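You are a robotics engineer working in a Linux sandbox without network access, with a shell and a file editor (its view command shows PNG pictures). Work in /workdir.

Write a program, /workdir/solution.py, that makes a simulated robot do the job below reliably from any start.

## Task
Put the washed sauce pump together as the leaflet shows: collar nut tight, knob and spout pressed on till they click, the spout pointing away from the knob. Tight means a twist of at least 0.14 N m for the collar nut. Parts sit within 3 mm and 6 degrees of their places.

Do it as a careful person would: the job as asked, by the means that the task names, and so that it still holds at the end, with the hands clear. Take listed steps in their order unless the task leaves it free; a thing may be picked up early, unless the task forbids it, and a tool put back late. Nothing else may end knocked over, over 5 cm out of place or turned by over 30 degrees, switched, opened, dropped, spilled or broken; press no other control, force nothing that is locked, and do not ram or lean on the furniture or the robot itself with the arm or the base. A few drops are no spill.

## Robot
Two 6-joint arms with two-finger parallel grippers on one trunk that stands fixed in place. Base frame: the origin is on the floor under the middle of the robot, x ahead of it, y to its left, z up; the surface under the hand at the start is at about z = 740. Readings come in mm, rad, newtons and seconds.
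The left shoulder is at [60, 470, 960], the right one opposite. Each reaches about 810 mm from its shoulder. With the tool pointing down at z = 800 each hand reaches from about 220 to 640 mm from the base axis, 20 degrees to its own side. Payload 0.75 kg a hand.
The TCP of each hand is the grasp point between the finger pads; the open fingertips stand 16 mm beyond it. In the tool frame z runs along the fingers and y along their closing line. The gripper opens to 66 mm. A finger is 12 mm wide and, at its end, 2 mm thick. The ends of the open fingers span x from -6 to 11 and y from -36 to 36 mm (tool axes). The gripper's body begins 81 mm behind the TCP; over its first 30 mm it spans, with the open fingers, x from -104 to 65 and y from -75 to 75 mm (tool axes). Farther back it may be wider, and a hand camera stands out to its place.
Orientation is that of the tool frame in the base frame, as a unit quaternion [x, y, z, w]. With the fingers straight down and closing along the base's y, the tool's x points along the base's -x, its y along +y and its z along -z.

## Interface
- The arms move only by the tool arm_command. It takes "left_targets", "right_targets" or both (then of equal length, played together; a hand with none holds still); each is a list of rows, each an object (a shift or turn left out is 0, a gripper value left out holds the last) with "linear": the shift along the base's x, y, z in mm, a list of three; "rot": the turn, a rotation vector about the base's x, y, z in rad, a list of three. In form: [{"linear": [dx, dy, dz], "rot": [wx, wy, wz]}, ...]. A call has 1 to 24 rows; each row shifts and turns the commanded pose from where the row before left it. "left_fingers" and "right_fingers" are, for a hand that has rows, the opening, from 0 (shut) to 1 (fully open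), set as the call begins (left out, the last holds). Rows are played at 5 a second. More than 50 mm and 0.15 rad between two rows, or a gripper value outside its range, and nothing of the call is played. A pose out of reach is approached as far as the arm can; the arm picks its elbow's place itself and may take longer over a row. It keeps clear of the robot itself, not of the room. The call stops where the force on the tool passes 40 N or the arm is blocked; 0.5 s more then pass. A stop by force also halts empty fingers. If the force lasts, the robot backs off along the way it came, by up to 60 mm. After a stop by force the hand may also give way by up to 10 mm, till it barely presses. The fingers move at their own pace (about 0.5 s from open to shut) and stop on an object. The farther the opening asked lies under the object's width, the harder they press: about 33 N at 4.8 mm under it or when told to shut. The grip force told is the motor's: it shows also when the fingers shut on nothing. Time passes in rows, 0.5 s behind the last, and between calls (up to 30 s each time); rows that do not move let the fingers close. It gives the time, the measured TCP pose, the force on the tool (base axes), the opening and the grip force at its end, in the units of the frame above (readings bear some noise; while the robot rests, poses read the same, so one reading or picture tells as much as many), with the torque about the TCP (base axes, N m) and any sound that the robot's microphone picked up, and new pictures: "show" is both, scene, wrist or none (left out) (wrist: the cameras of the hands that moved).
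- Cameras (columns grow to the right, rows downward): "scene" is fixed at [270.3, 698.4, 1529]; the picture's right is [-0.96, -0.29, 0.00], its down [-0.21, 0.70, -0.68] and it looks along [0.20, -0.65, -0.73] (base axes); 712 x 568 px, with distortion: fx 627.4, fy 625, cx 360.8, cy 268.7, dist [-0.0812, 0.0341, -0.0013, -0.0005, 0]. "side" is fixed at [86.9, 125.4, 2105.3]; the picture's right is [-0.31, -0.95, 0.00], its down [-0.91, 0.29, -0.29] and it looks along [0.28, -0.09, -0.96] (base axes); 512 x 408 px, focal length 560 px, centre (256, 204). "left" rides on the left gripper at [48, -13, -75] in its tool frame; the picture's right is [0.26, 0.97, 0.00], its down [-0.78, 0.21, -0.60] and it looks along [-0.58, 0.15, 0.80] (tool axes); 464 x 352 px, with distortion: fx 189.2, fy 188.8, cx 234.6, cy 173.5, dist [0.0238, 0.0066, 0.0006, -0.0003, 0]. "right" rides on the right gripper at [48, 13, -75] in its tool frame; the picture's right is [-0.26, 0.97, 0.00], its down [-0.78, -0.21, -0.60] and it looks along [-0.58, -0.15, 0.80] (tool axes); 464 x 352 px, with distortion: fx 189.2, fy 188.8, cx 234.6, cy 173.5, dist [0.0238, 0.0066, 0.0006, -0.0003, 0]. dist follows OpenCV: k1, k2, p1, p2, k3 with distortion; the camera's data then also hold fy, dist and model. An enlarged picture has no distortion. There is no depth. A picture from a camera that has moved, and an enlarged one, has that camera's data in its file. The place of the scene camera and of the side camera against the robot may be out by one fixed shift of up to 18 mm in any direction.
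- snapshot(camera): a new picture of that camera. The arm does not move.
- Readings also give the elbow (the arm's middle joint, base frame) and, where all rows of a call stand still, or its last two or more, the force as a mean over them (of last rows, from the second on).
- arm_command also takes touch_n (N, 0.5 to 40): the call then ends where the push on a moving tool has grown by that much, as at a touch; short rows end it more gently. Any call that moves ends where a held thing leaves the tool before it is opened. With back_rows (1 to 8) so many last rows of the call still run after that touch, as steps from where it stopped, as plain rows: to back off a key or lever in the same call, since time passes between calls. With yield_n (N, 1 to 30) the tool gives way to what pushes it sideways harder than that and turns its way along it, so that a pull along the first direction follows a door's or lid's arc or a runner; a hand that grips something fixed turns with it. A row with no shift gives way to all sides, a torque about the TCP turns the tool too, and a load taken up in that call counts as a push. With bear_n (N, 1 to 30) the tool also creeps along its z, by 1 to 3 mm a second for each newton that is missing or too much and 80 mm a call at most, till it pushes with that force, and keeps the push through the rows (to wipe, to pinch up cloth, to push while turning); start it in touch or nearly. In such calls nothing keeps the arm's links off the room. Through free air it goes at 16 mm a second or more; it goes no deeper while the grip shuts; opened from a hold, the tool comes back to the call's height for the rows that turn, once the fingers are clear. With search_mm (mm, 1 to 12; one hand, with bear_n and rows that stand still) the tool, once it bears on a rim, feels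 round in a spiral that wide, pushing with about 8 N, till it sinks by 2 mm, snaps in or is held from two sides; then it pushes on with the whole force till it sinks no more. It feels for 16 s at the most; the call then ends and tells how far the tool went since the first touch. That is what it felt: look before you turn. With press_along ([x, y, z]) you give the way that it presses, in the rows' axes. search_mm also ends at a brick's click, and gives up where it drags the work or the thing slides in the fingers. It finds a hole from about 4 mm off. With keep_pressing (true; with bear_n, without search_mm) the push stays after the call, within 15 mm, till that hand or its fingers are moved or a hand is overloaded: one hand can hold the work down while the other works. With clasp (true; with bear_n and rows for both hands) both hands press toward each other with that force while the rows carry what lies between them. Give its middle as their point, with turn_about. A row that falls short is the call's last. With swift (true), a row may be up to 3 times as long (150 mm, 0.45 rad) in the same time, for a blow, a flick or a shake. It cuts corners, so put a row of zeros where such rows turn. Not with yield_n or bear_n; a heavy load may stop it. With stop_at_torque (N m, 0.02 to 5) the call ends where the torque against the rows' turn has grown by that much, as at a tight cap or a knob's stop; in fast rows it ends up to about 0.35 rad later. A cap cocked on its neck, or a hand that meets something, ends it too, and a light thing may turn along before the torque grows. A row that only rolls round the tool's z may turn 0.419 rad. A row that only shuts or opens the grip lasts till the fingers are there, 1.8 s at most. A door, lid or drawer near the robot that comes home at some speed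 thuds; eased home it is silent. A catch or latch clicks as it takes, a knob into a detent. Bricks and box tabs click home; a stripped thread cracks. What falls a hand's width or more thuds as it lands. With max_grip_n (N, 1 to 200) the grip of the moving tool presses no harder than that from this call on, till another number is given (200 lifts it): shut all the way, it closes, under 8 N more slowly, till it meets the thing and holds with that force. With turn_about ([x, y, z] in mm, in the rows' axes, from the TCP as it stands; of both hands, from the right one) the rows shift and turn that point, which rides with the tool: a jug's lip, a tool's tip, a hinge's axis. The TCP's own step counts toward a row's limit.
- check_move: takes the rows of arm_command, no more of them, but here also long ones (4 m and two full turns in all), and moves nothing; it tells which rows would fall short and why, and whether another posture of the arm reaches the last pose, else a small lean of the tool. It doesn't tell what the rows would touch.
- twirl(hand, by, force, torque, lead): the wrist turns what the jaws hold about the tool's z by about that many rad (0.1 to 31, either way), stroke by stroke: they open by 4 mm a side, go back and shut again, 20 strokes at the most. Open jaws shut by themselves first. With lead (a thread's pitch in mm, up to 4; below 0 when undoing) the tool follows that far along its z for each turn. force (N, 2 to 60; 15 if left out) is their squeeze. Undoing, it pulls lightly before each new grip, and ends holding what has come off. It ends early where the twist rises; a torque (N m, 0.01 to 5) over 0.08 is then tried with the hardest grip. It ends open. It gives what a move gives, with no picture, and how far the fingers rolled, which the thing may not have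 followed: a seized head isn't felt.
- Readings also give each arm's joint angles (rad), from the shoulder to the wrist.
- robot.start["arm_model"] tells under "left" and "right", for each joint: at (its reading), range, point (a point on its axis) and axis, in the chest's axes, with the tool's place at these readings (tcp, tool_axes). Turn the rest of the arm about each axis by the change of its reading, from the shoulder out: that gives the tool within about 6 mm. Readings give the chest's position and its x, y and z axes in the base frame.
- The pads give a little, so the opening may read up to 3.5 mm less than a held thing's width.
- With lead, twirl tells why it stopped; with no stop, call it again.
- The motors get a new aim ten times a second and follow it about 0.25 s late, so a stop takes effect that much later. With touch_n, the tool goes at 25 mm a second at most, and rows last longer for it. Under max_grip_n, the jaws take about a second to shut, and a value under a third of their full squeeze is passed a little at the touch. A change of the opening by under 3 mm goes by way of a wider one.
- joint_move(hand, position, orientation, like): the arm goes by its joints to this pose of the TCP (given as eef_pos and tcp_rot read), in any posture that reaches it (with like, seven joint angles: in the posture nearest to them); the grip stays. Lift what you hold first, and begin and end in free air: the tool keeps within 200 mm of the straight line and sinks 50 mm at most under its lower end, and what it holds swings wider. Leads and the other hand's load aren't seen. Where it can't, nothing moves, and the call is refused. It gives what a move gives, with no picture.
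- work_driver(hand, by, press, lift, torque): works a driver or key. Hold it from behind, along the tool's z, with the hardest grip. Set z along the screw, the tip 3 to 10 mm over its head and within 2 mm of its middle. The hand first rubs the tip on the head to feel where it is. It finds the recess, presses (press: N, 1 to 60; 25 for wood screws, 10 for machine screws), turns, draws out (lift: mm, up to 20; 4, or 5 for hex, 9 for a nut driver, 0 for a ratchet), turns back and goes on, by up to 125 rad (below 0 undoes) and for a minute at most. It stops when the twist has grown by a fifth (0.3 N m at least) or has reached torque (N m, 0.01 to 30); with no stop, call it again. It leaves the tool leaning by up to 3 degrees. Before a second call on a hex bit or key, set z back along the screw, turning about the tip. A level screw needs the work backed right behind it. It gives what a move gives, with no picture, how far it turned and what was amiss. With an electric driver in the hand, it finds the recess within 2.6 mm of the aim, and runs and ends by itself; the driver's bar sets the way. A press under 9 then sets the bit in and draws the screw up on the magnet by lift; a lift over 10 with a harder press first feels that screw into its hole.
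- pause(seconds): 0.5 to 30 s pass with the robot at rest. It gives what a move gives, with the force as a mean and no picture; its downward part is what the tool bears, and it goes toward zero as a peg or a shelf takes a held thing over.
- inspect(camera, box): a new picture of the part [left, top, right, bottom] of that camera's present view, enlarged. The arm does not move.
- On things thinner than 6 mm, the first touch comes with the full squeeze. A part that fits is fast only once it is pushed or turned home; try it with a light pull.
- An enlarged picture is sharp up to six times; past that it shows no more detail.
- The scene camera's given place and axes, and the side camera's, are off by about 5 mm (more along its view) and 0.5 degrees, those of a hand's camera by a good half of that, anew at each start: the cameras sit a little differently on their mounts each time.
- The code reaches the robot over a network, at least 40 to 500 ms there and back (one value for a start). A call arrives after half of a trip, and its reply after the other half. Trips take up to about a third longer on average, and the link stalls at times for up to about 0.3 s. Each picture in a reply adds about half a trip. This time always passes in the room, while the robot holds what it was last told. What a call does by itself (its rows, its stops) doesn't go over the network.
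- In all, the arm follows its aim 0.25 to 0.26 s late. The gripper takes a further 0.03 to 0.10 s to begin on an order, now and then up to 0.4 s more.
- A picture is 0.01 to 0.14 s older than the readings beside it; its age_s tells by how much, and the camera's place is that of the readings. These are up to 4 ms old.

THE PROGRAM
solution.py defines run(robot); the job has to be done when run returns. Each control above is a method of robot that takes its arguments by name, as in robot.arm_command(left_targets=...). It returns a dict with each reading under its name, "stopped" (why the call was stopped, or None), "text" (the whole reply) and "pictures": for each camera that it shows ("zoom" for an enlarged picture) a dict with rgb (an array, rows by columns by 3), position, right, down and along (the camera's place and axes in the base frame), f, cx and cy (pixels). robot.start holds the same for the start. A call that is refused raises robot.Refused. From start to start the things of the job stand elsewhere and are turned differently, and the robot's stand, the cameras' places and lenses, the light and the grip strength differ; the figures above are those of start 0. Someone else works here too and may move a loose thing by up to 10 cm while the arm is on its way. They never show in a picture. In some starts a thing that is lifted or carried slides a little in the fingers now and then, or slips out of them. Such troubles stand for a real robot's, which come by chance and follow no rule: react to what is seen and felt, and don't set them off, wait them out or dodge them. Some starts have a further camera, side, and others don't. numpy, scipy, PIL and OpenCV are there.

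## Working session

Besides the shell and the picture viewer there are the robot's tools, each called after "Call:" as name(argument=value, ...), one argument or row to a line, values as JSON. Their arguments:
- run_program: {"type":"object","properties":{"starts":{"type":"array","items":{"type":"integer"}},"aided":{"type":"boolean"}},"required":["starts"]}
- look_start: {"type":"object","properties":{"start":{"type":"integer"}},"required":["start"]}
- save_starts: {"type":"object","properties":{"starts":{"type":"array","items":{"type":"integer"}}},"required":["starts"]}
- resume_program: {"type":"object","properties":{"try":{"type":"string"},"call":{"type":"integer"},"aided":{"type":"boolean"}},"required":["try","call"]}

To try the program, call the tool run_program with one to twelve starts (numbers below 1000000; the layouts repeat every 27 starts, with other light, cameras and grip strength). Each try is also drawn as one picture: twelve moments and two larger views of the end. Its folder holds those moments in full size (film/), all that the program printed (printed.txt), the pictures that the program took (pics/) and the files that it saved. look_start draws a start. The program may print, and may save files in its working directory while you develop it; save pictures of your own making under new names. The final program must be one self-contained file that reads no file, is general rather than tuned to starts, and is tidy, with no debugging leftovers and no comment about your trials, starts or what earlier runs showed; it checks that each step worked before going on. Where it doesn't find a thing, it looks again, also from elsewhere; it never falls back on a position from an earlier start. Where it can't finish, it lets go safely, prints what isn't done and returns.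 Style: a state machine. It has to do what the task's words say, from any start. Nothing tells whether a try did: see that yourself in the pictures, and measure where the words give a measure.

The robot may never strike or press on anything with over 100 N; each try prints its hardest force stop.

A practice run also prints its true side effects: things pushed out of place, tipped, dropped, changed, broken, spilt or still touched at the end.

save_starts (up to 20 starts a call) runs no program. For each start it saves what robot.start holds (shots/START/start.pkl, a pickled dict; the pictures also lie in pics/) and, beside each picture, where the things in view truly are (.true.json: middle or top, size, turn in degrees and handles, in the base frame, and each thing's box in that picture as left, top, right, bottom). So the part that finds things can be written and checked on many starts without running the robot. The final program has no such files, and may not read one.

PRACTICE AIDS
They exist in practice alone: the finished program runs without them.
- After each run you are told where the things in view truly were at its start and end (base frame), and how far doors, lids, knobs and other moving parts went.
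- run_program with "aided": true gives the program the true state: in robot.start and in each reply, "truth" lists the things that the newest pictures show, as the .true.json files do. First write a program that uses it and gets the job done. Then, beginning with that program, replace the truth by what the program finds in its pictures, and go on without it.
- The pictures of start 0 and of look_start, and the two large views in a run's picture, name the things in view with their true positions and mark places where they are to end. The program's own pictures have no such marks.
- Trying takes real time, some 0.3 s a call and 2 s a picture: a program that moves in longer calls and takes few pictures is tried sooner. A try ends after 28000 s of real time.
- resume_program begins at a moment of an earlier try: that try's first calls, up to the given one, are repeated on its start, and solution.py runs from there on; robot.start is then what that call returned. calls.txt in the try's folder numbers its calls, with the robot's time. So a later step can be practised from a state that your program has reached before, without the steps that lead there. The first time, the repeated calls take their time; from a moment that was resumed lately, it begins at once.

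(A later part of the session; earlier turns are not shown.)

View /workdir/v/a.png

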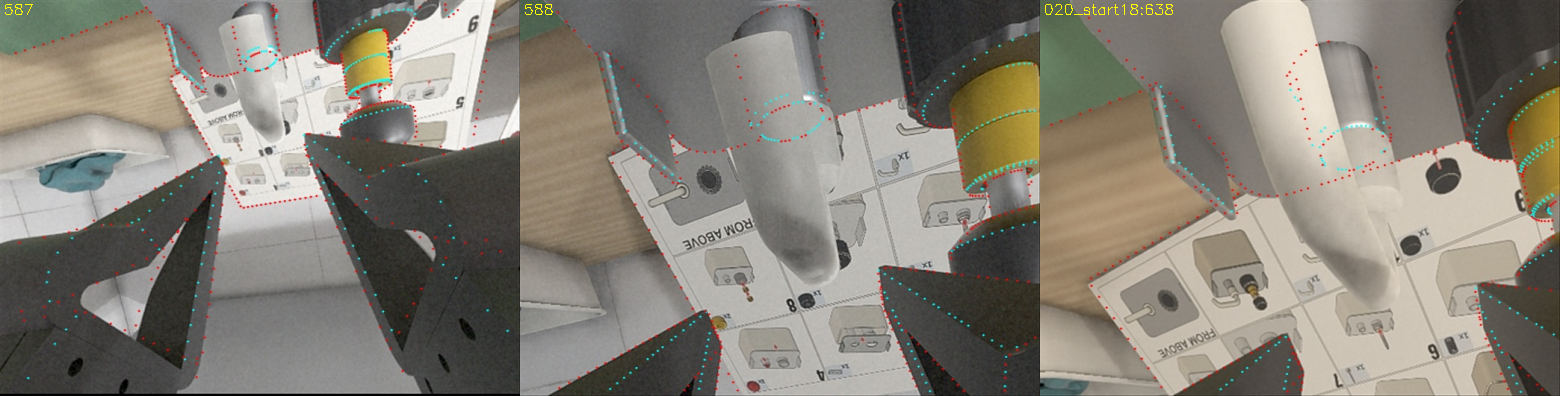

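```bash
cd /workdir && wc -l src/*.py dev/*.py && cat dev/cfg.json && cat src/a_math.py src/b_solids.py src/c_shapes.py
```

```text
   121 src/a_math.py
   240 src/b_solids.py
    74 src/c_shapes.py
   433 src/d_vision.py
   220 src/e_arm.py
    87 src/f_parts.py
   213 src/g_scene.py
   221 src/h_plan.py
   244 src/i_hand.py
   288 src/j_job.py
    74 dev/base.py
     5 dev/build.py
   121 dev/dims.py
     9 dev/ed.py
   149 dev/h.py
    23 dev/lay.py
    17 dev/lib.py
    17 dev/mont.py
     9 dev/off.py
    47 dev/rp.py
    10 dev/show.py
    48 dev/t_coil.py
    15 dev/t_d.py
    14 dev/t_find.py
    37 dev/t_helix.py
    33 dev/t_id.py
    25 dev/t_id2.py
    16 dev/t_k.py
     9 dev/t_lid.py
    27 dev/t_plan.py
    42 dev/t_survey.py
    11 dev/tr.py
    17 dev/x_nut.py
    30 dev/x_side.py
  2946 total
{"troubles":3,"stop":"plan"}
import collections
import contextlib
import copy
import functools
import itertools

import cv2
import numpy as np
from scipy.spatial import ConvexHull
from scipy.spatial.transform import Rotation

# ---------------------------------------------------------------- poses (mm, rad)

DEG = np.pi / 180
X, Y, Z = np.eye(3)


def norm(v):
    return np.sqrt(dot(v, v))


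def unit(v):
    v = np.asarray(v, float)
    return v / np.maximum(norm(v), 1e-12)[..., None]


def dot(a, b):
    return np.einsum("...i,...i", a, b)


def angle(a, b):
    return np.arccos(np.clip(dot(unit(a), unit(b)), -1, 1))


def ramp(value, zero, one):
    return np.clip((value - zero) / (one - zero), 0, 1)


def pose(R=None, p=(0, 0, 0)):
    T = np.eye(4)
    T[:3, 3] = p
    if R is not None:
        T[:3, :3] = R
    return T


def shift(p):
    return pose(None, p)


def turn(w, about=(0, 0, 0)):
    """The motion that turns by the rotation vector w round a point."""
    R = cv2.Rodrigues(np.asarray(w, float))[0]
    return pose(R, about - R @ np.asarray(about, float))


def rotvec(T):
    return Rotation.from_matrix(T[..., :3, :3]).as_rotvec()


def inv(T):
    return np.linalg.inv(T)


def apply(T, points):
    return points @ T[..., :3, :3].swapaxes(-1, -2) + (T[:3, 3] if T.ndim == 2 else T[:, None, :3, 3])


def nudge(T, step):
    """T shifted by step[:3] and turned round its own origin by step[3:]."""
    return shift(step[:3]) @ turn(step[3:], T[:3, 3]) @ T


def step_to(T, goal):
    return np.r_[goal[:3, 3] - T[:3, 3], rotvec(goal[:3, :3] @ T[:3, :3].T)]


def swing(a, b):
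    """The smallest rotation vector that takes the direction a to b."""
    axis = np.cross(a, b)
    if norm(axis) < 1e-9:
        axis = np.cross(a, X if abs(unit(a)[0]) < 0.9 else Y)
    return unit(axis) * angle(a, b)


def spread(mm, degrees):
    """The information matrix of a pose that is known to so many mm and degrees."""
    return np.diag(np.r_[np.ones(3) * mm, np.ones(3) * degrees * DEG] ** -2.0)


def spread_at(T, frame, mm, degrees):
    """The same, with the mm and degrees taken along and round the axes of another frame."""
    A = np.kron(np.eye(2), frame[:3, :3].T)
    A[:3, 3:] = np.cross(frame[:3, 3] - T[:3, 3], frame[:3, :3].T)
    return A.T @ spread(mm, degrees) @ A


def about(axis, a):
    """Poses that turn by the angles a round the x, y or z axis (0, 1, 2)."""
    T = np.tile(np.eye(4), np.shape(a) + (1, 1))
    i, j = (axis + 1) % 3, (axis + 2) % 3
    T[..., i, i] = T[..., j, j] = np.cos(a)
    T[..., j, i], T[..., i, j] = np.sin(a), -np.sin(a)
    return T


def round_z(n, degrees=360):
    return about(2, np.arange(n) * degrees * DEG / n)


def heading(v):
    return np.arctan2(v[..., 1], v[..., 0])


def grid(*axes):
    return np.stack(np.meshgrid(*axes, indexing="ij"), -1).reshape(-1, len(axes)).astype(float)


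def thinned(rows, most):
    """At most so many of the rows, picked evenly but not at a steady stride."""
    return rows if len(rows) <= most else rows[np.sort((np.arange(most) * 0.618034 % 1 * len(rows)).astype(int))]
# ---------------------------------------------------------------- solids


def subdivide(corners, pitch):
    """A closed polygon with points added till no side is longer than pitch."""
    sides = zip(corners, np.roll(corners, -1, 0))
    return np.vstack([np.linspace(a, b, int(norm(b - a) / pitch + 0.987) or 1, endpoint=False) for a, b in sides])


def grid_features(V):
    """Edges (middle, direction, both normals) and skin (middle, normal, area) of a grid that closes both ways."""
    right, up = np.roll(V, -1, 0), np.roll(V, -1, 1)
    far = np.roll(right, -1, 1)
    area = np.cross(far - V, up - right) / 2
    N = unit(area)
    edges = np.vstack([np.dstack([(V + right) / 2, right - V, N, np.roll(N, 1, 1)]).reshape(-1, 12),
                       np.dstack([(V + up) / 2, up - V, N, np.roll(N, 1, 0)]).reshape(-1, 12)])
    skin = np.dstack([(V + right + up + far) / 4, N, norm(area)]).reshape(-1, 7)
    bulge = np.ravel([dot(N - np.roll(N, 1, k), np.roll(V, -1, k) - np.roll(V, 1, k)) for k in (1, 0)])
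    edges = edges[(bulge > 1e-4) | (angle(edges[:, 6:9], edges[:, 9:]) > 40 * DEG)]
    return edges[norm(edges.reshape(-1, 4, 3)[:, 1:]).min(1) > 1e-6], skin[skin[:, 6] > 1e-6]


def arc(centre, radius, first, last, n):
    return [(centre[0] + radius * np.cos(a), centre[1] + radius * np.sin(a)) for a in np.linspace(first, last, n) * DEG]


def slab(radius, low, high, bevel):
    return [(0, low), (radius - bevel, low), (radius, low + bevel), (radius, high - bevel), (radius - bevel, high),
            (0, high)]


def tube(inner, outer, low, high, bevel=0.5, funnel=0.5):
    return [(inner, low), (outer, low), (outer, high - bevel), (outer - bevel, high), (inner + funnel, high),
            (inner, high - funnel)]


def bent(corners, cuts):
    """A line with its corners rounded off, each from so far before it."""
    corners, t = np.array(corners, float), np.linspace(0, 1, 7)[:, None]
    bends = [b + cut * ((1 - t) ** 2 * unit(a - b) + t ** 2 * unit(c - b))
             for a, b, c, cut in zip(corners, corners[1:], corners[2:], cuts)]
    return np.vstack([corners[0], *bends, corners[-1]])


class Lathe:
    """A closed (radius, height) profile swept round a point, or round a rectangle of half sides core."""
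    CELL, RIM = 0.25, 12

    def __init__(self, colour, profile, at=(0, 0, 0), core=(0, 0), pitch=3.0):
        self.colour, self.at, self.core, self.pitch = colour, np.array(at, float), np.array(core, float), pitch
        self.profile = P = np.array(profile, float)
        half = self.core + P[:, 0].max()
        self.low, self.high = self.at + np.r_[-half, P[:, 1].min()], self.at + np.r_[half, P[:, 1].max()]
        inner = self.core.min() + 4 * self.RIM
        self.origin = np.array([-inner, P[:, 1].min() - self.RIM])
        filled = np.where(P[:, :1] > 0, P, P * (0, 1) - (2 * inner, 0))
        mask = np.zeros(((P.max(0) + self.RIM - self.origin) / self.CELL).astype(int)[::-1], np.uint8)
        cv2.fillPoly(mask, [np.rint((filled - self.origin) / self.CELL).astype(np.int32)], 1)
        self.table = self.CELL * (cv2.distanceTransform(1 - mask, cv2.DIST_L2, 5)
                                  - cv2.distanceTransform(mask, cv2.DIST_L2, 5) + mask)

    def distance(self, points):
        x, y = (abs(points[..., i] - self.at[i]) - self.core[i] for i in (0, 1))
        r = np.hypot(np.maximum(x, 0), np.maximum(y, 0)) + np.minimum(np.maximum(x, y), 0)
        col, row = (r - self.origin[0]) / self.CELL, (points[..., 2] - self.at[2] - self.origin[1]) / self.CELL
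        c, w = np.clip(col, 0, self.table.shape[1] - 1), np.clip(row, 0, self.table.shape[0] - 1)
        return self.table[(w + 0.5).astype(int), (c + 0.5).astype(int)] + self.CELL * np.hypot(col - c, row - w)

    def features(self):
        path = []
        for k, corner in enumerate([(1, 1), (-1, 1), (-1, -1), (1, -1)]):
            for a in np.linspace(k, k + 1, 7 if self.core.any() else 12, endpoint=self.core.any()) * np.pi / 2:
                path.append(np.r_[self.core * corner, np.cos(a), np.sin(a)])
        path, P = subdivide(np.array(path), self.pitch), subdivide(self.profile, self.pitch)
        xy = path[:, None, :2] + path[:, None, 2:] * P[None, :, :1]
        edges, skin = grid_features(np.dstack([xy, np.broadcast_to(P[:, 1], xy.shape[:2])]) + self.at)
        edges = edges[(abs(edges[:, :2] - self.at[:2]) > self.core + 1e-6).any(1)]
        skin = skin[(abs(skin[:, :2] - self.at[:2]) > self.core + 1e-6).any(1)]
        if self.core.all():
            cells = [(np.arange(n) + 0.5) / n * 2 - 1 for n in np.ceil(2 * self.core / self.pitch)]
            flat = np.array(list(itertools.product(*cells))) * self.core + self.at[:2]
            for (_, z), way in zip(self.profile[self.profile[:, 0] == 0], (-1, 1)):
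                rest = z + self.at[2], 0, 0, way, 4 * self.core.prod() / len(flat)
                skin = np.vstack([skin, np.c_[flat, np.tile(rest, (len(flat), 1))]])
        return edges, skin


def bar_features(line, beside, radius, sides):
    """Edges and skin of a round bar with flat ends along a line, which never runs the way of beside."""
    way = unit(np.gradient(line, axis=0))
    u = unit(np.cross(way, beside))
    a = np.linspace(0, 2 * np.pi, sides, endpoint=False)[:, None, None]
    wall = line + radius * (np.cos(a) * u + np.sin(a) * np.cross(way, u))
    return grid_features(np.concatenate([line[0] + 0 * a, wall, line[-1] + 0 * a], 1))


class Coil:
    """A wire wound round the z axis, which has these heights after so many turns."""

    def __init__(self, colour, radius, wire, turns, heights):
        self.colour, self.radius, self.wire, self.turns, self.heights = colour, radius, wire, turns, heights
        self.low, self.high = np.array([-radius, -radius, heights[0]]) - wire, np.array([radius, radius, heights[-1]]) + wire

    def distance(self, points):
        phase, z = heading(points) / (2 * np.pi) % 1, points[..., 2]
        turns = phase + np.clip(np.rint(np.interp(z, self.heights, self.turns) - phase), 0, self.turns[-1] - 1)
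        return np.hypot(norm(points[..., :2]) - self.radius, z - np.interp(turns, self.turns, self.heights)) - self.wire

    def features(self):
        turns = np.linspace(0, self.turns[-1], 24 * self.turns[-1] + 1)
        line = self.radius * about(2, 2 * np.pi * turns)[:, :3, 0] + np.outer(np.interp(turns, self.turns, self.heights), Z)
        return bar_features(line, Z, self.wire, 16)


class Pipe:
    """A round bar with flat ends along a line of points in the xz plane."""

    def __init__(self, colour, line, radius):
        self.colour, self.line, self.radius = colour, np.array(line, float), radius
        self.low, self.high = self.line.min(0) - radius, self.line.max(0) + radius

    def distance(self, points):
        best = np.full(points.shape[:-1], np.inf)
        for i, (a, b) in enumerate(zip(self.line, self.line[1:])):
            along = (points - a) @ unit(b - a)
            d = norm(points - a - np.clip(along, 0, norm(b - a))[..., None] * unit(b - a)) - self.radius
            best = np.minimum(best, np.maximum(d, along - norm(b - a)) if i == len(self.line) - 2 else d)
        return best

    def features(self):
        line = subdivide(self.line, 3.0)
        return bar_features(line[:np.argmin(norm(line - self.line[-1])) + 1], Y, self.radius, 24)


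class Hull:
    """The convex solid round some corners."""

    def __init__(self, colour, corners, pitch=3.0):
        self.colour, self.hull, self.pitch = colour, ConvexHull(np.array(corners, float)), pitch
        self.planes = np.unique(self.hull.equations.round(5), axis=0)
        self.low, self.high = self.hull.min_bound, self.hull.max_bound

    def distance(self, points):
        outside = norm(np.maximum(0, np.maximum(self.low - points, points - self.high)))
        depth = (points @ self.planes[:, :3].T + self.planes[:, 3]).max(-1)
        return np.where(depth > 0, np.maximum(depth, outside), depth)

    def features(self):
        hull, edges, skin = self.hull, [], []
        for face, corners in enumerate(hull.points[hull.simplices]):
            normal = hull.equations[face, :3]
            for k, other in enumerate(hull.neighbors[face]):
                a, b = corners[k - 2], corners[k - 1]
                n = int(norm(b - a) / self.pitch) + 1
                if other > face and normal @ hull.equations[other, :3] < 0.9999:
                    edges += [np.r_[a + (b - a) * (i + 0.5) / n, (b - a) / n, normal, hull.equations[other, :3]]
                              for i in range(n)]
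            area = norm(np.cross(*(corners[1:] - corners[0]))) / 2
            n = int(area / self.pitch ** 2) + 1
            uv = np.outer(np.arange(1, n + 1), (0.7549, 0.5698)) % 1
            uv = np.where(uv.sum(1, keepdims=True) > 1, 1 - uv, uv)
            skin += [np.r_[p, normal, area / n] for p in corners[0] + uv @ (corners[1:] - corners[0])]
        return np.array(edges), np.array(skin)


def box(colour, low, high, pitch=3.0):
    return Hull(colour, list(itertools.product(*zip(low, high))), pitch)


class Shape:
    """Solids joined, less some holes. Open work has an envelope, as which it shows from afar."""

    def __init__(self, *solids, holes=(), envelope=None):
        self.solids, self.holes, self.envelope = solids, holes, envelope
        edges, skin, colours = [], [], []
        for solid in solids + holes:
            e, s = solid.features()
            if solid in holes:
                s = s[abs(s[:, 5]) < 0.5]
                e[:, [6, 7, 9, 10]] *= -1
                s[:, 3:5] *= -1
            else:
                e, s = e[abs(self.distance(e[:, :3])) < 0.45], s[self.distance(s[:, :3] + s[:, 3:6]) > 0.3]
                s = s[self.distance(s[:, :3]) < 0.5]
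            edges.append(e)
            skin.append(s)
            colours += [solid.colour] * len(s)
        self.edge, self.way, self.left, self.right = np.hsplit(np.vstack(edges), 4)
        self.crease = dot(self.left, self.right) < np.cos(40 * DEG)
        self.skin, self.normal, area = np.hsplit(np.vstack(skin), [3, 6])
        self.area, self.colour = area[:, 0], np.array(colours)
        self.skin_level, self.levels = dot(self.normal, self.skin), (dot(self.left, self.edge), dot(self.right, self.edge))
        self.touch = np.vstack([thinned(self.edge[ConvexHull(self.edge).vertices], 250), thinned(self.edge, 250)])
        self.low, self.high = np.min([s.low for s in solids], 0), np.max([s.high for s in solids], 0)
        self.middle, self.radius = (self.low + self.high) / 2, norm(self.edge - (self.low + self.high) / 2).max()

    def distance(self, points):
        d = np.min([solid.distance(points) for solid in self.solids], 0)
        for hole in self.holes:
            d = np.maximum(d, hole.high[0] - hole.at[0] - norm(points[..., :2] - hole.at[:2]))
        return d

    def hides(self, points, eye, margin):
        """Which points lie behind the shape, grown by the margin, as seen from the eye."""
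        hidden = np.zeros(len(points), bool)
        length, way = norm(eye - points), unit(eye - points) + 1e-9
        for solid in self.solids:
            a, b = (solid.low - margin - points) / way, (solid.high + margin - points) / way
            enter, leave = np.maximum(np.minimum(a, b).max(1), 0), np.minimum(np.maximum(a, b).min(1), length)
            hit = np.flatnonzero((leave > enter) & ~hidden)
            if len(hit):
                n = int(np.clip((leave - enter)[hit].max() / 1.2, 3, 60))
                t = enter[hit, None] + (leave - enter)[hit, None] * (np.arange(n) + 0.5) / n
                ray = points[hit, None] + t[..., None] * way[hit, None]
                hidden[hit] = ((self if self.holes else solid).distance(ray) < margin).any(1)
        return hidden

    def outline(self, eye, most):
        """Indices of the edges that show from the eye, and which of them border on what lies behind."""
        a, b = self.left @ eye > self.levels[0], self.right @ eye > self.levels[1]
        found = np.flatnonzero((a != b) | (a & self.crease))
        sight, way = eye - self.edge[found], self.way[found]
        reach = np.cumsum(np.sqrt(abs(dot(way, way) - dot(way, unit(sight)) ** 2)) / norm(sight))
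        found = found[np.unique(np.searchsorted(reach, np.linspace(0, reach[-1], most, endpoint=False)))]
        return found, (a != b)[found]

    def front(self, eye, most):
        """Indices of skin points that face the eye, spread evenly over what it sees."""
        shown = np.cumsum(self.area * np.maximum(self.normal @ eye - self.skin_level, 0))
        return np.searchsorted(shown, np.sort(np.arange(1, most + 1) * 0.618034 % 1) * shown[-1])

    @functools.cache
    def aspect(self, way):
        """From far off in a direction: points on, along, just outside and inside the outline, with the colours."""
        eye = 900 * unit(np.add(way, (0.11, 0.13, 0.17)))
        (edge, border), skin = self.outline(eye, 120), self.front(eye, 24)
        edge = np.resize(thinned(edge[border & ~self.hides(self.edge[edge], eye, -0.4)], 40), 40)
        rim, out = self.edge[edge], unit(self.left[edge] + self.right[edge])
        return np.vstack([rim, rim + 0.1 * self.way[edge], rim[::2] + 5 * out[::2], self.skin[skin]]), self.colour[skin]
# ---------------------------------------------------------------- what the pump, its board and the hands look like

TABLE, BOARD_TOP = 740.0, 752.0
BARREL_X, OUTLET_X, MOUTH = -25.0, 30.0, 112.0
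NUT_HOME, THREAD = 90.5, 3.0
JAR_FLOOR, JAR_RIM, LID_SKIRT = 8.0, 95.0, 7.0


def jar_guide(side, across, width, length):
    section = (0, JAR_FLOOR), (0, 12), (3.8, 21.7), (7.5, 19.5), (7.4, JAR_FLOOR)
    return Hull("cream", [((side * (width + u), v)[::-1 if across else 1]) + (z,)
                          for v in (-length, length) for u, z in section])


def finger_sides(z):
    """The inner and the outer face of a finger, from the side of the opening."""
    return 0.1 + 0.1 * (16 - z), min(2.4 + 0.47 * (16 - z), 25)


def finger_shape(side):
    plates = ([(8, 16), (-1.5, 16), (20.5, -40), (9.5, -40)],
              [(5, 15), (-1.5, 16), (-21, -38), (-26, -52), (-17.5, -56), (-11, -38)],
              [(19.5, -40), (9.5, -40)] + arc((19.7, -51.5), 8.3, 50, -70, 5),
              [(-27, -54), (-20, -62), (-19, -78), (18, -78), (18, -58)])
    return Shape(*[Hull("black", [(x, side * y, z) for x, z in plate for y in finger_sides(z)], 2) for plate in plates])


def finger_balls():
    """Balls (x, y, z, radius) that fill one finger."""
    balls = []
    for z in 15, 12, 8, 3, -3, -10, -18, -28, -40, -52, -66:
        inner, outer = finger_sides(z)
        r, back, front = (outer - inner) / 2, max(-1.5 - 0.361 * (16 - z), -27), 8 + 0.26 * (16 - z)
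        balls += [(x, inner + r, z, r) for x in np.linspace(back + r, front - r, 3)]
    return np.array(balls)


BOARD = Shape(Lathe("green", slab(2.5, -12, 0, 1.2), core=(137.2, 307), pitch=6),
              Lathe("green", tube(8.5, 14, 0, 22), (-85, -200, 0)), Lathe("green", tube(13.4, 17, 0, 7), (-85, 160, 0)),
              Lathe("green", slab(7.3, -1, 11.7, 1), (-85, 218, 0)),
              *[Lathe("green", tube(4, 6.3, 0, 9), (-85, y, 0)) for y in (-92, -145)])
LEAFLET = Shape(Hull("white", [(x + t, y, z) for x, z in ((0, 0), (134, 265)) for t in (0, 1.5) for y in (-210, 210)], 12))
JAR = Shape(Lathe("cream", [(0, 0), (9.1, 0), (14, 4.9), (14, 93.5), (12.7, JAR_RIM), (9.8, JAR_RIM), (8.5, 93.5),
                            (8.5, JAR_FLOOR), (0, JAR_FLOOR)], core=(61, 36)),
            *[jar_guide(side, *size) for side in (-1, 1) for size in ((True, 19, 44), (False, 44, 19))])
BODY = Shape(Lathe("steel", slab(2, 0, 15, 1), core=(40.7, 16)),
             Lathe("steel", [(13.9, 15), (16, 15), (16, 84), (19.5, 84), (19.5, 87), (16, 87), (16, 110.5),
                             (14.5, MOUTH), (13.9, MOUTH)], (BARREL_X, 0, 0)),
             Lathe("steel", [(9.4, 15), (11.5, 15), (11.5, 110.5), (10, MOUTH), (9.4, MOUTH)], (OUTLET_X, 0, 0)))
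LID = Shape(Lathe("steel", [(0, LID_SKIRT), (14.4, LID_SKIRT), (14.4, 10), (0, 10)], core=(61.6, 36.6)),
            *[box("steel", (x - 1.2, -17.6, 10), (x + 1.2, 17.6, 31.5)) for x in (-74.2, 74.2)],
            *[box("steel", (x - 1, -28, 0), (x + 1, 28, LID_SKIRT)) for x in (-66, 66)],
            holes=tuple(Lathe("steel", [(0, LID_SKIRT), (r, LID_SKIRT), (r, 10), (0, 10)], (x, 0, 0))
                        for x, r in ((BARREL_X, 17), (OUTLET_X, 12.5))))
BALL = Shape(Lathe("red", [(0, -7)] + arc((0, 0), 7, -80, 80, 17) + [(0, 7)]))
SPRING = Shape(Coil("steel", 10.85, 1.03, (0, 1, 9, 10), (1, 3.2, 41.8, 44)),
               envelope=Shape(Lathe("steel", slab(11.8, 0, 45, 0.8))))
PLUNGER = Shape(Lathe("white", slab(12.4, 0, 13.8, 1.3)),
                Lathe("steel", [(0, 13.8), (5, 13.8), (5, 81.2), (3.8, 82), (3.8, 92.2), (2.4, 94), (0, 94)]))
NUT = Shape(Lathe("black", [(17, 0), (21, 0), (22.3, 1.4), (22.3, 25), (20.5, 27.8), (5.9, 27.8), (5.9, 24), (17, 24)]))
RING = Shape(Lathe("yellow", [(5.5, 1), (6.5, 0), (10.5, 0), (10.9, 0.4)] + tube(5.5, 10.9, 0, 12, 0.4, 1)[2:], pitch=2))
KNOB = Shape(Lathe("black", [(0, 12), (4, 12), (4, 1), (5, 0), (12, 0), (18, 5), (18, 18.2), (15, 22), (0, 22)]))
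SPOUT = Shape(Lathe("white", [(0, 0), (6.7, 0), (8.2, 1.5), (8.2, 18), (12, 18), (12, 32), (9, 34), (0, 34)]),
              Pipe("white", bent([(0, 0, 30), (0, 0, 60), (62, 0, 60), (70, 0, 40)], (13.8, 8.8)), 6))
FINGERS = finger_shape(1), finger_shape(-1)
PALM = Shape(box("black", (-39, -76, -103), (26, 76, -78), 30), box("black", (-45, -32, -215), (32, 32, -103), 30),
             box("black", (-114, -26, -132), (-43, 26, -88), 30), box("black", (26, -28, -100), (65, 28, -68), 30))
TRUNK = box("black", (-300, -700, 0), (182, 700, 836), 900)
FINGER_BALLS = finger_balls()
PALM_BALLS = np.array([(x, y, -91, 14) for x in (-8, 5) for y in np.linspace(-64, 64, 7)]
                      + [(x, y, -91, 14) for x in (-26, 14) for y in (-20, 20)]
                      + [(x, y, z, 17) for x, z in ((-98, -104), (-76, -115)) for y in (-11, 11)]
                      + [(-52, 0, -118, 14), (-26, 0, -115, 20), (34, 0, -92, 13), (52, -14, -81, 14), (52, 14, -81, 14)]
                      + [(0, 0, z, 33) for z in (-135, -165, -200)])
```

```bash
cd /workdir && cat src/d_vision.py
```

```text
# ---------------------------------------------------------------- fitting shapes to pictures

GRAIN = 64


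class Thing:
    """Something with a pose, which may ride on a parent: a part, a fixture, a piece of the robot or a camera."""

    def __init__(self, shape=None, local=None, parent=None, margin=0.5):
        self.shape, self.local, self.parent, self.margin = shape, local, parent, margin

    @property
    def T(self):
        return self.parent.T @ self.local if self.parent else self.local

    @T.setter
    def T(self, T):
        self.local = inv(self.parent.T) @ T if self.parent else T

    @property
    def middle(self):
        return apply(self.T, self.shape.middle)

    def attach(self, parent):
        self.parent, self.T = parent, self.T

    def rides(self, other):
        return self is other or (self.parent is not None and self.parent.rides(other))

    def distance(self, points):
        return self.shape.distance(apply(inv(self.T), points))


def disc(size):
    return cv2.getStructuringElement(cv2.MORPH_ELLIPSE, (size, size))


def told_pose(picture):
    R = np.c_[picture["right"], picture["down"], picture["along"]]
    return pose(Rotation.from_matrix(R).as_matrix(), picture["position"])


class View:
    """One picture, the eye that took it and the things that may stand in its way."""

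    def __init__(self, picture, eye, screens=()):
        self.rgb, self.eye, self.screens = np.asarray(picture["rgb"]), eye, list(screens)
        self.f = np.array([picture["f"], picture.get("fy", picture["f"])])
        self.centre = np.array([picture["cx"], picture["cy"]]) - 0.5
        self.lens = picture.get("dist", np.zeros(5))
        self.size = np.array(self.rgb.shape[1::-1])
        self.cache = {}

    def project(self, points):
        """Pixels and depths of points."""
        c = (points - self.eye.T[:3, 3]) @ self.eye.T[:3, :3]
        xy = np.clip(c[..., :2] / np.maximum(c[..., 2:], 1), -3, 3)
        if np.any(self.lens):
            k1, k2, p1, p2, _ = self.lens
            r2 = dot(xy, xy)[..., None]
            xy = xy * (1 + k1 * r2 + k2 * r2 * r2 + 2 * (xy @ (p2, p1))[..., None]) + r2 * (p2, p1)
        return xy * self.f + self.centre, c[..., 2]

    def frames(self, points, border=3):
        uv, depth = self.project(points)
        return (depth > 15) & (uv > border).all(-1) & (uv < self.size - 1 - border).all(-1)

    def sees(self, points, owner=None, screens=None):
        """Which points are in the picture and not hidden."""
        seen, eye = self.frames(points), self.eye.T[:3, 3]
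        others = [s for s in (self.screens if screens is None else screens) if s is not owner]
        for thing in ([owner] if owner else []) + others:
            way, off = unit(points - eye), thing.middle - eye
            near = seen & (norm(np.cross(way, off)) < thing.shape.radius + thing.margin)
            if near.any():
                back = inv(thing.T)
                margin = -0.4 if thing is owner else thing.margin
                seen[near] = ~thing.shape.hides(apply(back, points[near]), apply(back, eye), margin)
        return seen

    def slopes(self, blur):
        """Colour gradients along columns and rows, as whole numbers: the picture's grain comes to GRAIN."""
        if blur not in self.cache:
            tone = cv2.GaussianBlur(np.log(self.rgb + np.float32(25)), (0, 0), blur)
            if tone.ndim == 3:
                tone = tone @ np.float32([[1, 2, 1], [1, -2, 1], [1, 0, -2]]) / 3
            grain = max(np.median(norm(np.atleast_3d(cv2.Scharr(tone, -1, 1, 0)[::4, ::4]))), 0.085 / blur)
            self.cache[blur] = [np.atleast_3d(cv2.Scharr(tone, -1, *way, scale=GRAIN / float(grain)).astype(np.int16))
                                for way in ((1, 0), (0, 1))]
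        return self.cache[blur]

    def slope_products(self, blur):
        gx, gy = self.slopes(blur)
        return [np.einsum("ijk,ijk->ij", a, b, dtype=np.float32) / GRAIN ** 2 for a, b in ((gx, gx), (gx, gy), (gy, gy))]

    def looks(self, colour):
        """How much (0 to 1) each pixel has a colour. The green board gives the measure of light and cast."""
        if not {"tones", colour} & set(self.cache):
            tones = np.log(cv2.blur(self.rgb, (3, 3)) + np.float32(6))
            tones = tones @ np.float32([[1 / 3, 1, 0], [1 / 3, -1, -1], [1 / 3, 0, 1]])
            some = tones[::5, ::5].reshape(-1, 3)
            green = some[(some[:, 1] < -0.2) & (some[:, 1] > -0.6) & (some[:, 2] < -0.14)]
            measure = np.median(green, 0) + (0, 0.34, 0.26) if len(green) > len(some) / 30 else (4.4, 0, 0)
            self.cache["tones"] = (tones - np.float32(measure)).transpose(2, 0, 1)
        if colour not in self.cache:
            light, red, blue = self.cache["tones"]
            if colour == "yellow":
                much = ramp(blue, -0.45, -0.7) * ramp(red, -0.15, 0)
            elif colour == "red":
                much = ramp(red, 0.35, 0.55) * ramp(blue, -0.6, -0.4)
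            elif colour == "cream":
                much = ramp(np.hypot(red - 0.04, blue + 0.11), 0.17, 0.08)
            else:
                bare = np.minimum(np.hypot(red + 0.34, blue + 0.26), np.hypot(red - 0.15, blue + 0.24))
                tint = np.hypot(red + 0.02, blue + 0.01)
                grey = ramp(bare - tint / 2, -0.07, 0.06) * ramp(tint, 0.4, 0.3)
                much = {"bare": ramp(bare, 0.16, 0.09), "steel": grey, "black": grey * ramp(light, 1.0, -0.45),
                        "white": grey * ramp(light, -0.4, 0.2)}[colour]
            self.cache[colour] = np.float16(much)
        return self.cache[colour]

    def colour_at(self, colour, points):
        column, row = np.clip(np.rint(self.project(points)[0]), 0, self.size - 1).astype(int).T
        return np.float32(self.looks(colour)[row, column])

    def scale(self, point):
        """Pixels to the mm at a point."""
        return self.f[0] / max(self.project(point)[1], 40)

    def plain(self, thing):
        """This view and the thing, but for open work that shows small: then both have its gaps filled."""
        scale = self.scale(thing.middle)
        if not thing.shape.envelope or scale > 2.4:
            return self, thing
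        if "filled" not in self.cache:
            gap, (xx, _, yy) = max(int(5 * scale), 3) | 1, self.slope_products(1.0)
            busy = np.clip(12 * np.sqrt(xx + yy), 30, 255).astype(np.uint8)
            busy = cv2.dilate(cv2.erode(cv2.erode(cv2.dilate(busy, disc(gap)), disc(gap + 2)), disc(gap)), disc(gap))
            wire = cv2.dilate(np.uint8(255 * self.looks("steel")), disc(gap)) * ramp(np.float32(busy), 60, 150) / 255
            view = self.cache["filled"] = copy.copy(self)
            view.rgb, view.cache = busy, {"steel": np.float16(wire)}
        self.cache["filled"].screens = [screen for screen in self.screens if screen is not thing]
        return self.cache["filled"], Thing(thing.shape.envelope, pose(), thing)

    def edges_near(self, uv, normal, reach):
        """Offsets and strengths (0 to 1) of the best few edges along each normal."""
        steps = np.arange(-reach - 1, reach + 2)
        at = (uv[:, None] + steps[None, :, None] * normal[:, None]).astype(np.float32)
        gx, gy = (np.atleast_3d(cv2.remap(g, at, None, cv2.INTER_CUBIC)) for g in self.slopes(1.6 if reach > 9 else 1.0))
        nx, ny = normal.T[..., None, None] / GRAIN
        across, along = norm(gx * nx + gy * ny), norm(gy * nx - gx * ny)
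        before, here, after = across[:, :-2], across[:, 1:-1], across[:, 2:]
        clear = np.maximum(here - 1.5 * along[:, 1:-1] - 1.5, 0) * ((here > before) & (here >= after))
        offset = steps[1:-1] + np.clip(0.5 * (after - before) / np.maximum(2 * here - before - after, 1e-6), -1, 1)
        strength = clear / (clear + 6)
        best = np.argsort(-strength * (1 - 0.5 * abs(offset) / reach), 1)[:, :5]
        return np.take_along_axis(offset, best, 1), np.take_along_axis(strength, best, 1)


def elbow_room(uv):
    """Weights for pixels that add up to one in each small square of the picture."""
    _, cell, crowd = np.unique((uv // 12) @ (1, 4096), return_inverse=True, return_counts=True)
    return 1 / crowd[cell]


class Outline:
    """The edges of one thing that one view should show."""

    def __init__(self, view, thing, most=500):
        view, thing = self.view, self.thing = view.plain(thing)
        shape = thing.shape
        for more in 1, 3:
            index, border = shape.outline(apply(inv(thing.T), view.eye.T[:3, 3]), more * most)
            seen = view.sees(apply(thing.T, shape.edge[index]), thing)
            if seen.sum() > most / 4:
                break
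        self.points, self.way, self.border = shape.edge[index[seen]], unit(shape.way[index[seen]]), border[seen]

    def pixels(self):
        """Where the edges fall, and their normals there."""
        uv = self.view.project(apply(self.thing.T, self.points))[0]
        way = unit(self.view.project(apply(self.thing.T, self.points + 0.1 * self.way))[0] - uv)
        return uv, way[:, ::-1] * (1, -1)

    def measure(self, reach):
        """Looks for the edges within so many pixels of where they should be."""
        view, points = self.view, apply(self.thing.T, self.points)
        self.uv, self.normal = self.pixels()
        self.offset, self.strength = view.edges_near(self.uv, self.normal, reach)
        self.pull = np.stack([dot(view.project(points + 0.05 * e)[0] - self.uv, self.normal) / 0.05
                              for e in (X, Y, Z)], 1)
        self.trust = np.where(self.border, 1.0, 0.3) * elbow_room(self.uv)

    def follows(self, mover):
        """1 if the edges go with the mover, -1 if the eye does, 0 if both do or neither."""
        return self.thing.rides(mover) - self.view.eye.rides(mover)

    def lever(self, mover):
        """How far each edge moves in the picture for each of the six ways that the mover can step."""
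        return self.follows(mover) * np.c_[self.pull, np.cross(apply(self.thing.T, self.points) - mover.T[:3, 3], self.pull)]

    def match(self, moved, width):
        """The offset that each edge asks for, and its weight, once the edges have moved by so much."""
        vote = self.strength * np.exp(-0.5 * ((self.offset - moved[:, None]) / width) ** 2)
        total = vote.sum(1)
        sharp = vote ** 2
        return (sharp * self.offset).sum(1) / (sharp.sum(1) + 1e-30), self.trust * total / (total + 0.15)

    def support(self, within=1.5):
        """For each edge, how plainly (0 to 1) the picture shows it where it should be."""
        offset, strength = self.view.edges_near(*self.pixels(), int(2 * within) + 1)
        return np.minimum(1, 2.5 * (strength * np.exp(-0.5 * (offset / within) ** 2)).max(1))


def outlines(views, things, most=500):
    found = [Outline(view, thing, most) for view in views for thing in things
             if view.frames(apply(thing.T, thing.shape.edge[::23])).any()]
    return [o for o in found if len(o.points) >= 6]


def fit(views, things, free, reaches=(12, 7, 4, 3), most=500):
    """Moves things and eyes till the outlines lie on the pictures' edges.

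    free maps each thing or eye that may move, parents first, to the information matrix of its present pose.
    Gives the covariance of the steps of them all, in that order.
    """
    slot = {mover: slice(6 * i, 6 * i + 6) for i, mover in enumerate(free)}
    home = {mover: Thing(None, mover.local, mover.parent) for mover in free}
    prior = np.zeros((6 * len(free),) * 2)
    for mover, s in slot.items():
        prior[s, s] = free[mover]
    for round_, reach in enumerate(reaches):
        if round_ % 2 == 0:
            lines = outlines(views, things, most)
        for line in lines:
            line.measure(reach)
            line.J = np.hstack([line.lever(mover) for mover in free])
        back = np.concatenate([step_to(mover.T, home[mover].T) for mover in free])
        step = np.zeros(len(prior))
        for width in np.geomspace(0.6 * reach, max(0.2 * reach, 0.8), 6):
            H, g = prior.copy(), prior @ back
            for line in lines:
                target, weight = line.match(line.J @ step, width)
                weighted = line.J.T * (weight / max(0.6, width / 2) ** 2)
                H += weighted @ line.J
                g += weighted @ target
            step = np.linalg.solve(H, g)
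        for mover, s in reversed(slot.items()):
            mover.T = nudge(mover.T, step[s])
    return inv(H)


def support(views, things, within=1.5):
    """The share of the things' outlines that the views bear out."""
    lines = outlines(views, things, 250)
    shown = [line.support(within)[line.border] for line in lines]
    return np.concatenate(shown + [np.zeros(3)]).mean()


def explained(views, thing):
    """The length of the thing's edges that the views show, less that of those they don't."""
    return sum((line.support(2) - 0.45) @ elbow_room(line.pixels()[0]) for line in outlines(views, [thing], 900))


def evidence(views, thing):
    """How well (0 to 1) outline and colours bear out that the thing is there, and how much of it should show."""
    total = shown = 0
    for view, thing in [view.plain(thing) for view in views]:
        index = thing.shape.front(apply(inv(thing.T), view.eye.T[:3, 3]), 80)
        points = apply(thing.T, thing.shape.skin[index])
        seen, colours = view.sees(points, thing), thing.shape.colour[index]
        if seen.sum() > 4:
            coloured = sum(view.colour_at(c, points[seen & (colours == c)]).sum() for c in set(colours)) / seen.sum()
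            within = np.clip(0.4 * view.scale(thing.middle), 1.3, 4)
            total += seen.mean() * support([view], [thing], within) * ramp(coloured, 0.1, 0.7)
            shown += seen.mean()
    return total / (shown + 0.1), shown


def edge_maps(view, cell):
    """For eight directions of the normal, how plainly an edge runs through each cell of the picture."""
    if ("maps", cell) not in view.cache:
        xx, xy, yy = view.slope_products(1.0 if cell < 4 else 1.6)
        size = np.sqrt(np.hypot(xx - yy, 2 * xy))
        size = np.maximum(size - 0.7 * cv2.blur(size, (7, 7)) - 1, 0)
        size, way = size / (size + 2), np.arctan2(2 * xy, xx - yy)
        maps = []
        for k in range(8):
            m = size * np.clip(3 * np.cos(way - np.float32(k * np.pi / 4)) - 1.7, 0, 1)
            m = cv2.GaussianBlur(cv2.dilate(m, np.ones((cell + 1, cell + 1))), (0, 0), 0.4 * cell)[::cell, ::cell]
            maps.append(m - 0.7 * cv2.blur(m, (9, 9)))
        view.cache["maps", cell] = np.pad(np.array(maps), ((0, 0), (1, 1), (1, 1)))
    return view.cache["maps", cell]


def edge_score(view, uv, normal, cell):
    maps = edge_maps(view, cell)
    k = np.rint(np.arctan2(normal[..., 1], normal[..., 0]) * 8 / np.pi).astype(int) % 8
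    at = np.clip(uv / cell + 1.5, 0, np.array(maps.shape[:0:-1]) - 1).astype(int)
    return maps[k, at[..., 1], at[..., 0]]


def hunt(views, things, mover, steps, cell, keep=4):
    """The few poses, out of the mover's pose nudged by each step, that put most outline on edges."""
    score = np.zeros(len(steps))
    turns, origin = Rotation.from_rotvec(steps[:, 3:]).as_matrix(), mover.T[:3, 3]
    for line in (line for line in outlines(views, things, 100) if line.follows(mover)):
        points = apply(line.thing.T, np.vstack([line.points, line.points + 0.1 * line.way])) - origin
        for part in np.array_split(np.arange(len(steps)), len(steps) // 500 + 1):
            if line.follows(mover) < 0:
                moved = (points - steps[part, None, :3]) @ turns[part]
            else:
                moved = points @ turns[part].transpose(0, 2, 1) + steps[part, None, :3]
            uv, ahead = np.split(line.view.project(moved + origin)[0], 2, 1)
            found = edge_score(line.view, uv, (ahead - uv)[..., ::-1] * (1, -1), cell)
            score[part] += found @ np.where(line.border, 1, 0.3) * min(1, np.ptp(uv[0], axis=0).max() / cell / 12)
    best, size = [], steps.std(0) + 1e-9
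    for i in np.argsort(-score)[:60]:
        if len(best) < keep and all(norm((steps[i] - steps[j]) / size) > 0.7 for j in best):
            best.append(i)
    return [nudge(mover.T, steps[i]) for i in best]


def likely_poses(view, shape, rests, spots):
    """Ways for a shape to rest on the spots, each with how well it suits the view's edges and colours."""
    eye, colours = view.eye.T[:3, 3], sorted(set(shape.colour))
    scale = view.f[0] / np.median(view.project(spots)[1])
    cell = max(3, round(2.2 * scale))
    view, thing = view.plain(Thing(shape, shift(spots.mean(0))))
    tinted = [np.pad(cv2.blur(np.float32(view.looks(c)), (cell, cell))[::cell, ::cell], 1) for c in colours]
    maps = np.vstack([edge_maps(view, cell), tinted])
    strides = np.int32([1, maps.shape[2]])
    index = (view.project(spots)[0] / cell + 1.5).astype(np.int32) @ strides
    near = cv2.dilate(cv2.blur(np.max(tinted, 0), (3, 3)), disc(int(shape.radius * scale / cell) + 5 | 1))
    spots, index = (a[near.take(index, mode="clip") > 0.5] for a in (spots, index))
    blocks, found = (spots[:, :2] // (0.12 * view.f[0] / scale)) @ (1, 100), []
    for block in np.unique(blocks):
        here = np.flatnonzero(blocks == block)
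        middle = spots[here].mean(0)
        ways = np.rint(5 * unit((eye - middle) @ rests[:, :3, :3])).tolist()
        points, tints = (np.array(a) for a in zip(*[thing.shape.aspect(tuple(way)) for way in ways]))
        uv = (view.project(apply(rests, points) + middle)[0] - view.project(middle)[0]) / cell
        rim, _, outside, inside = np.split(np.rint(uv).astype(np.int32) @ strides, [40, 80, 100], 1)
        rim += np.rint(heading(uv[:, 40:80] - uv[:, :40]) * 8 / np.pi + 4).astype(int) % 8 * maps[0].size
        inside += (8 + np.searchsorted(colours, tints)) * maps[0].size
        for some in np.array_split(here, len(here) * len(rests) // 30000 + 1):
            spot, rest = np.nonzero(maps.take(index[some, None, None] + inside[:, ::4], mode="clip").mean(-1) > 0.45)
            score = sum(weight * maps.take(index[some[spot], None] + offsets[rest], mode="clip").mean(-1)
                        for weight, offsets in ((3, rim), (1, inside), (-0.6, outside + 8 * maps[0].size)))
            found += [(score[i], shift(spots[some[spot[i]]]) @ rests[rest[i]]) for i in np.argsort(-score)[:25]]
    return found


def distinct(found, keep):
    """The best few scored poses that differ from each other."""
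    best = []
    for _, T in sorted(found, key=lambda f: -f[0])[:300]:
        if len(best) < keep and all(norm(step_to(T, other) / np.repeat((15, 0.7), 3)) > 1 for other in best):
            best.append(T)
    return best


def scatter(n, mm, degrees):
    """Steps strewn evenly up to these limits; the first is no step."""
    even = (np.outer(np.arange(n), np.sqrt([7, 11, 13, 2, 3, 5])) + 0.5) % 1 * 2 - 1
    return even * np.r_[np.ones(3) * mm, np.ones(3) * degrees * DEG]


def best_fit(views, things, mover, poses, known, reaches=(12, 7, 4, 3)):
    """Fits the mover from each of these poses and keeps the one that the pictures bear out best."""
    results = []
    for mover.T in poses:
        fit(views, things, {mover: known}, reaches, 250)
        results.append((support(views, things), mover.T))
    share, mover.T = max(results, key=lambda r: r[0])
    return share


def steps_at(T, frame, steps):
    """Steps along and round the axes of a frame, as steps of the pose T."""
    shifts, turns, arm = steps[:, :3] @ frame[:3, :3].T, steps[:, 3:] @ frame[:3, :3].T, T[:3, 3] - frame[:3, 3]
    return np.c_[shifts + Rotation.from_rotvec(turns).apply(arm) - arm, turns]


def track(views, things, mover, frame, mm, degrees, tries=500):
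    """Fits a mover that may be off by about so many mm and degrees along and round the axes of a frame."""
    scale = max(view.scale(frame[:3, 3]) for view in views)
    steps = steps_at(mover.T, frame, 2 * scatter(tries, mm, degrees))
    poses = [mover.T] + hunt(views, things, mover, steps, max(3, round(1.2 * scale)), 2)
    reaches = [max(3, round(r * scale)) for r in (2.4, 1.6, 1, 0.8)]
    return best_fit(views, things, mover, poses, spread_at(mover.T, frame, mm, degrees), reaches)


class Camera:
    """One of the robot's cameras, which can be asked for pictures."""

    def __init__(self, robot, name, eye):
        self.robot, self.name, self.eye = robot, name, eye
        self.first = View(robot.start["pictures"][name], eye)

    def whole(self, screens):
        return View(self.robot.snapshot(camera=self.name)["pictures"][self.name], self.eye, screens)

    def window(self, points):
        uv = np.clip(self.first.project(points)[0], 0, self.first.size)
        return uv.min(0), uv.max(0)

    def enlarge(self, middle, share):
        size = np.ceil(self.first.size * np.clip(share, 1 / 6, 1))
        corner = np.clip(np.rint(middle - size / 2), 0, self.first.size - size)
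        window = np.r_[corner, corner + size].astype(int).tolist()
        return self.robot.inspect(camera=self.name, box=window)["pictures"]["zoom"]

    def close_up(self, points, screens):
        low, high = self.window(points)
        return View(self.enlarge((low + high) / 2, max((high - low) / self.first.size)), self.eye, screens)

    def mosaic(self, points, mm_a_pixel, screens):
        """One sharp view of all these points, put together from enlarged pictures."""
        (low, high), size = self.window(points), self.first.size
        share = np.clip(mm_a_pixel * self.first.f[0] / self.first.project(points.mean(0))[1], 1 / 6, 1)
        counts = np.ceil((high - low + 1) / (0.93 * share * size)).astype(int)
        tiles = [self.enlarge(low + (high - low) * (np.array(cell) + 0.5) / counts, share) for cell in np.ndindex(*counts)]
        f = tiles[0]["f"]
        centres = [np.array([tile["cx"], tile["cy"]]) * f / tile["f"] for tile in tiles]
        centre = np.max(centres, 0)
        total = np.zeros((*(centre - np.min(centres, 0) + size).astype(int)[::-1], 4), np.float32)
        for tile, own in zip(tiles, centres):
            fade = np.float32(np.outer(*map(np.hanning, tile["rgb"].shape[:2])) + 1e-4)[..., None]
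            total += cv2.warpAffine(np.dstack([tile["rgb"] * fade, fade]), np.c_[np.eye(2) * f / tile["f"], centre - own],
                                    total.shape[1::-1], borderMode=cv2.BORDER_REPLICATE)
        rgb = (total[..., :3] / total[..., 3:]).astype(np.uint8)
        return View({"rgb": rgb, "f": f, "cx": centre[0], "cy": centre[1]}, self.eye, screens)
```

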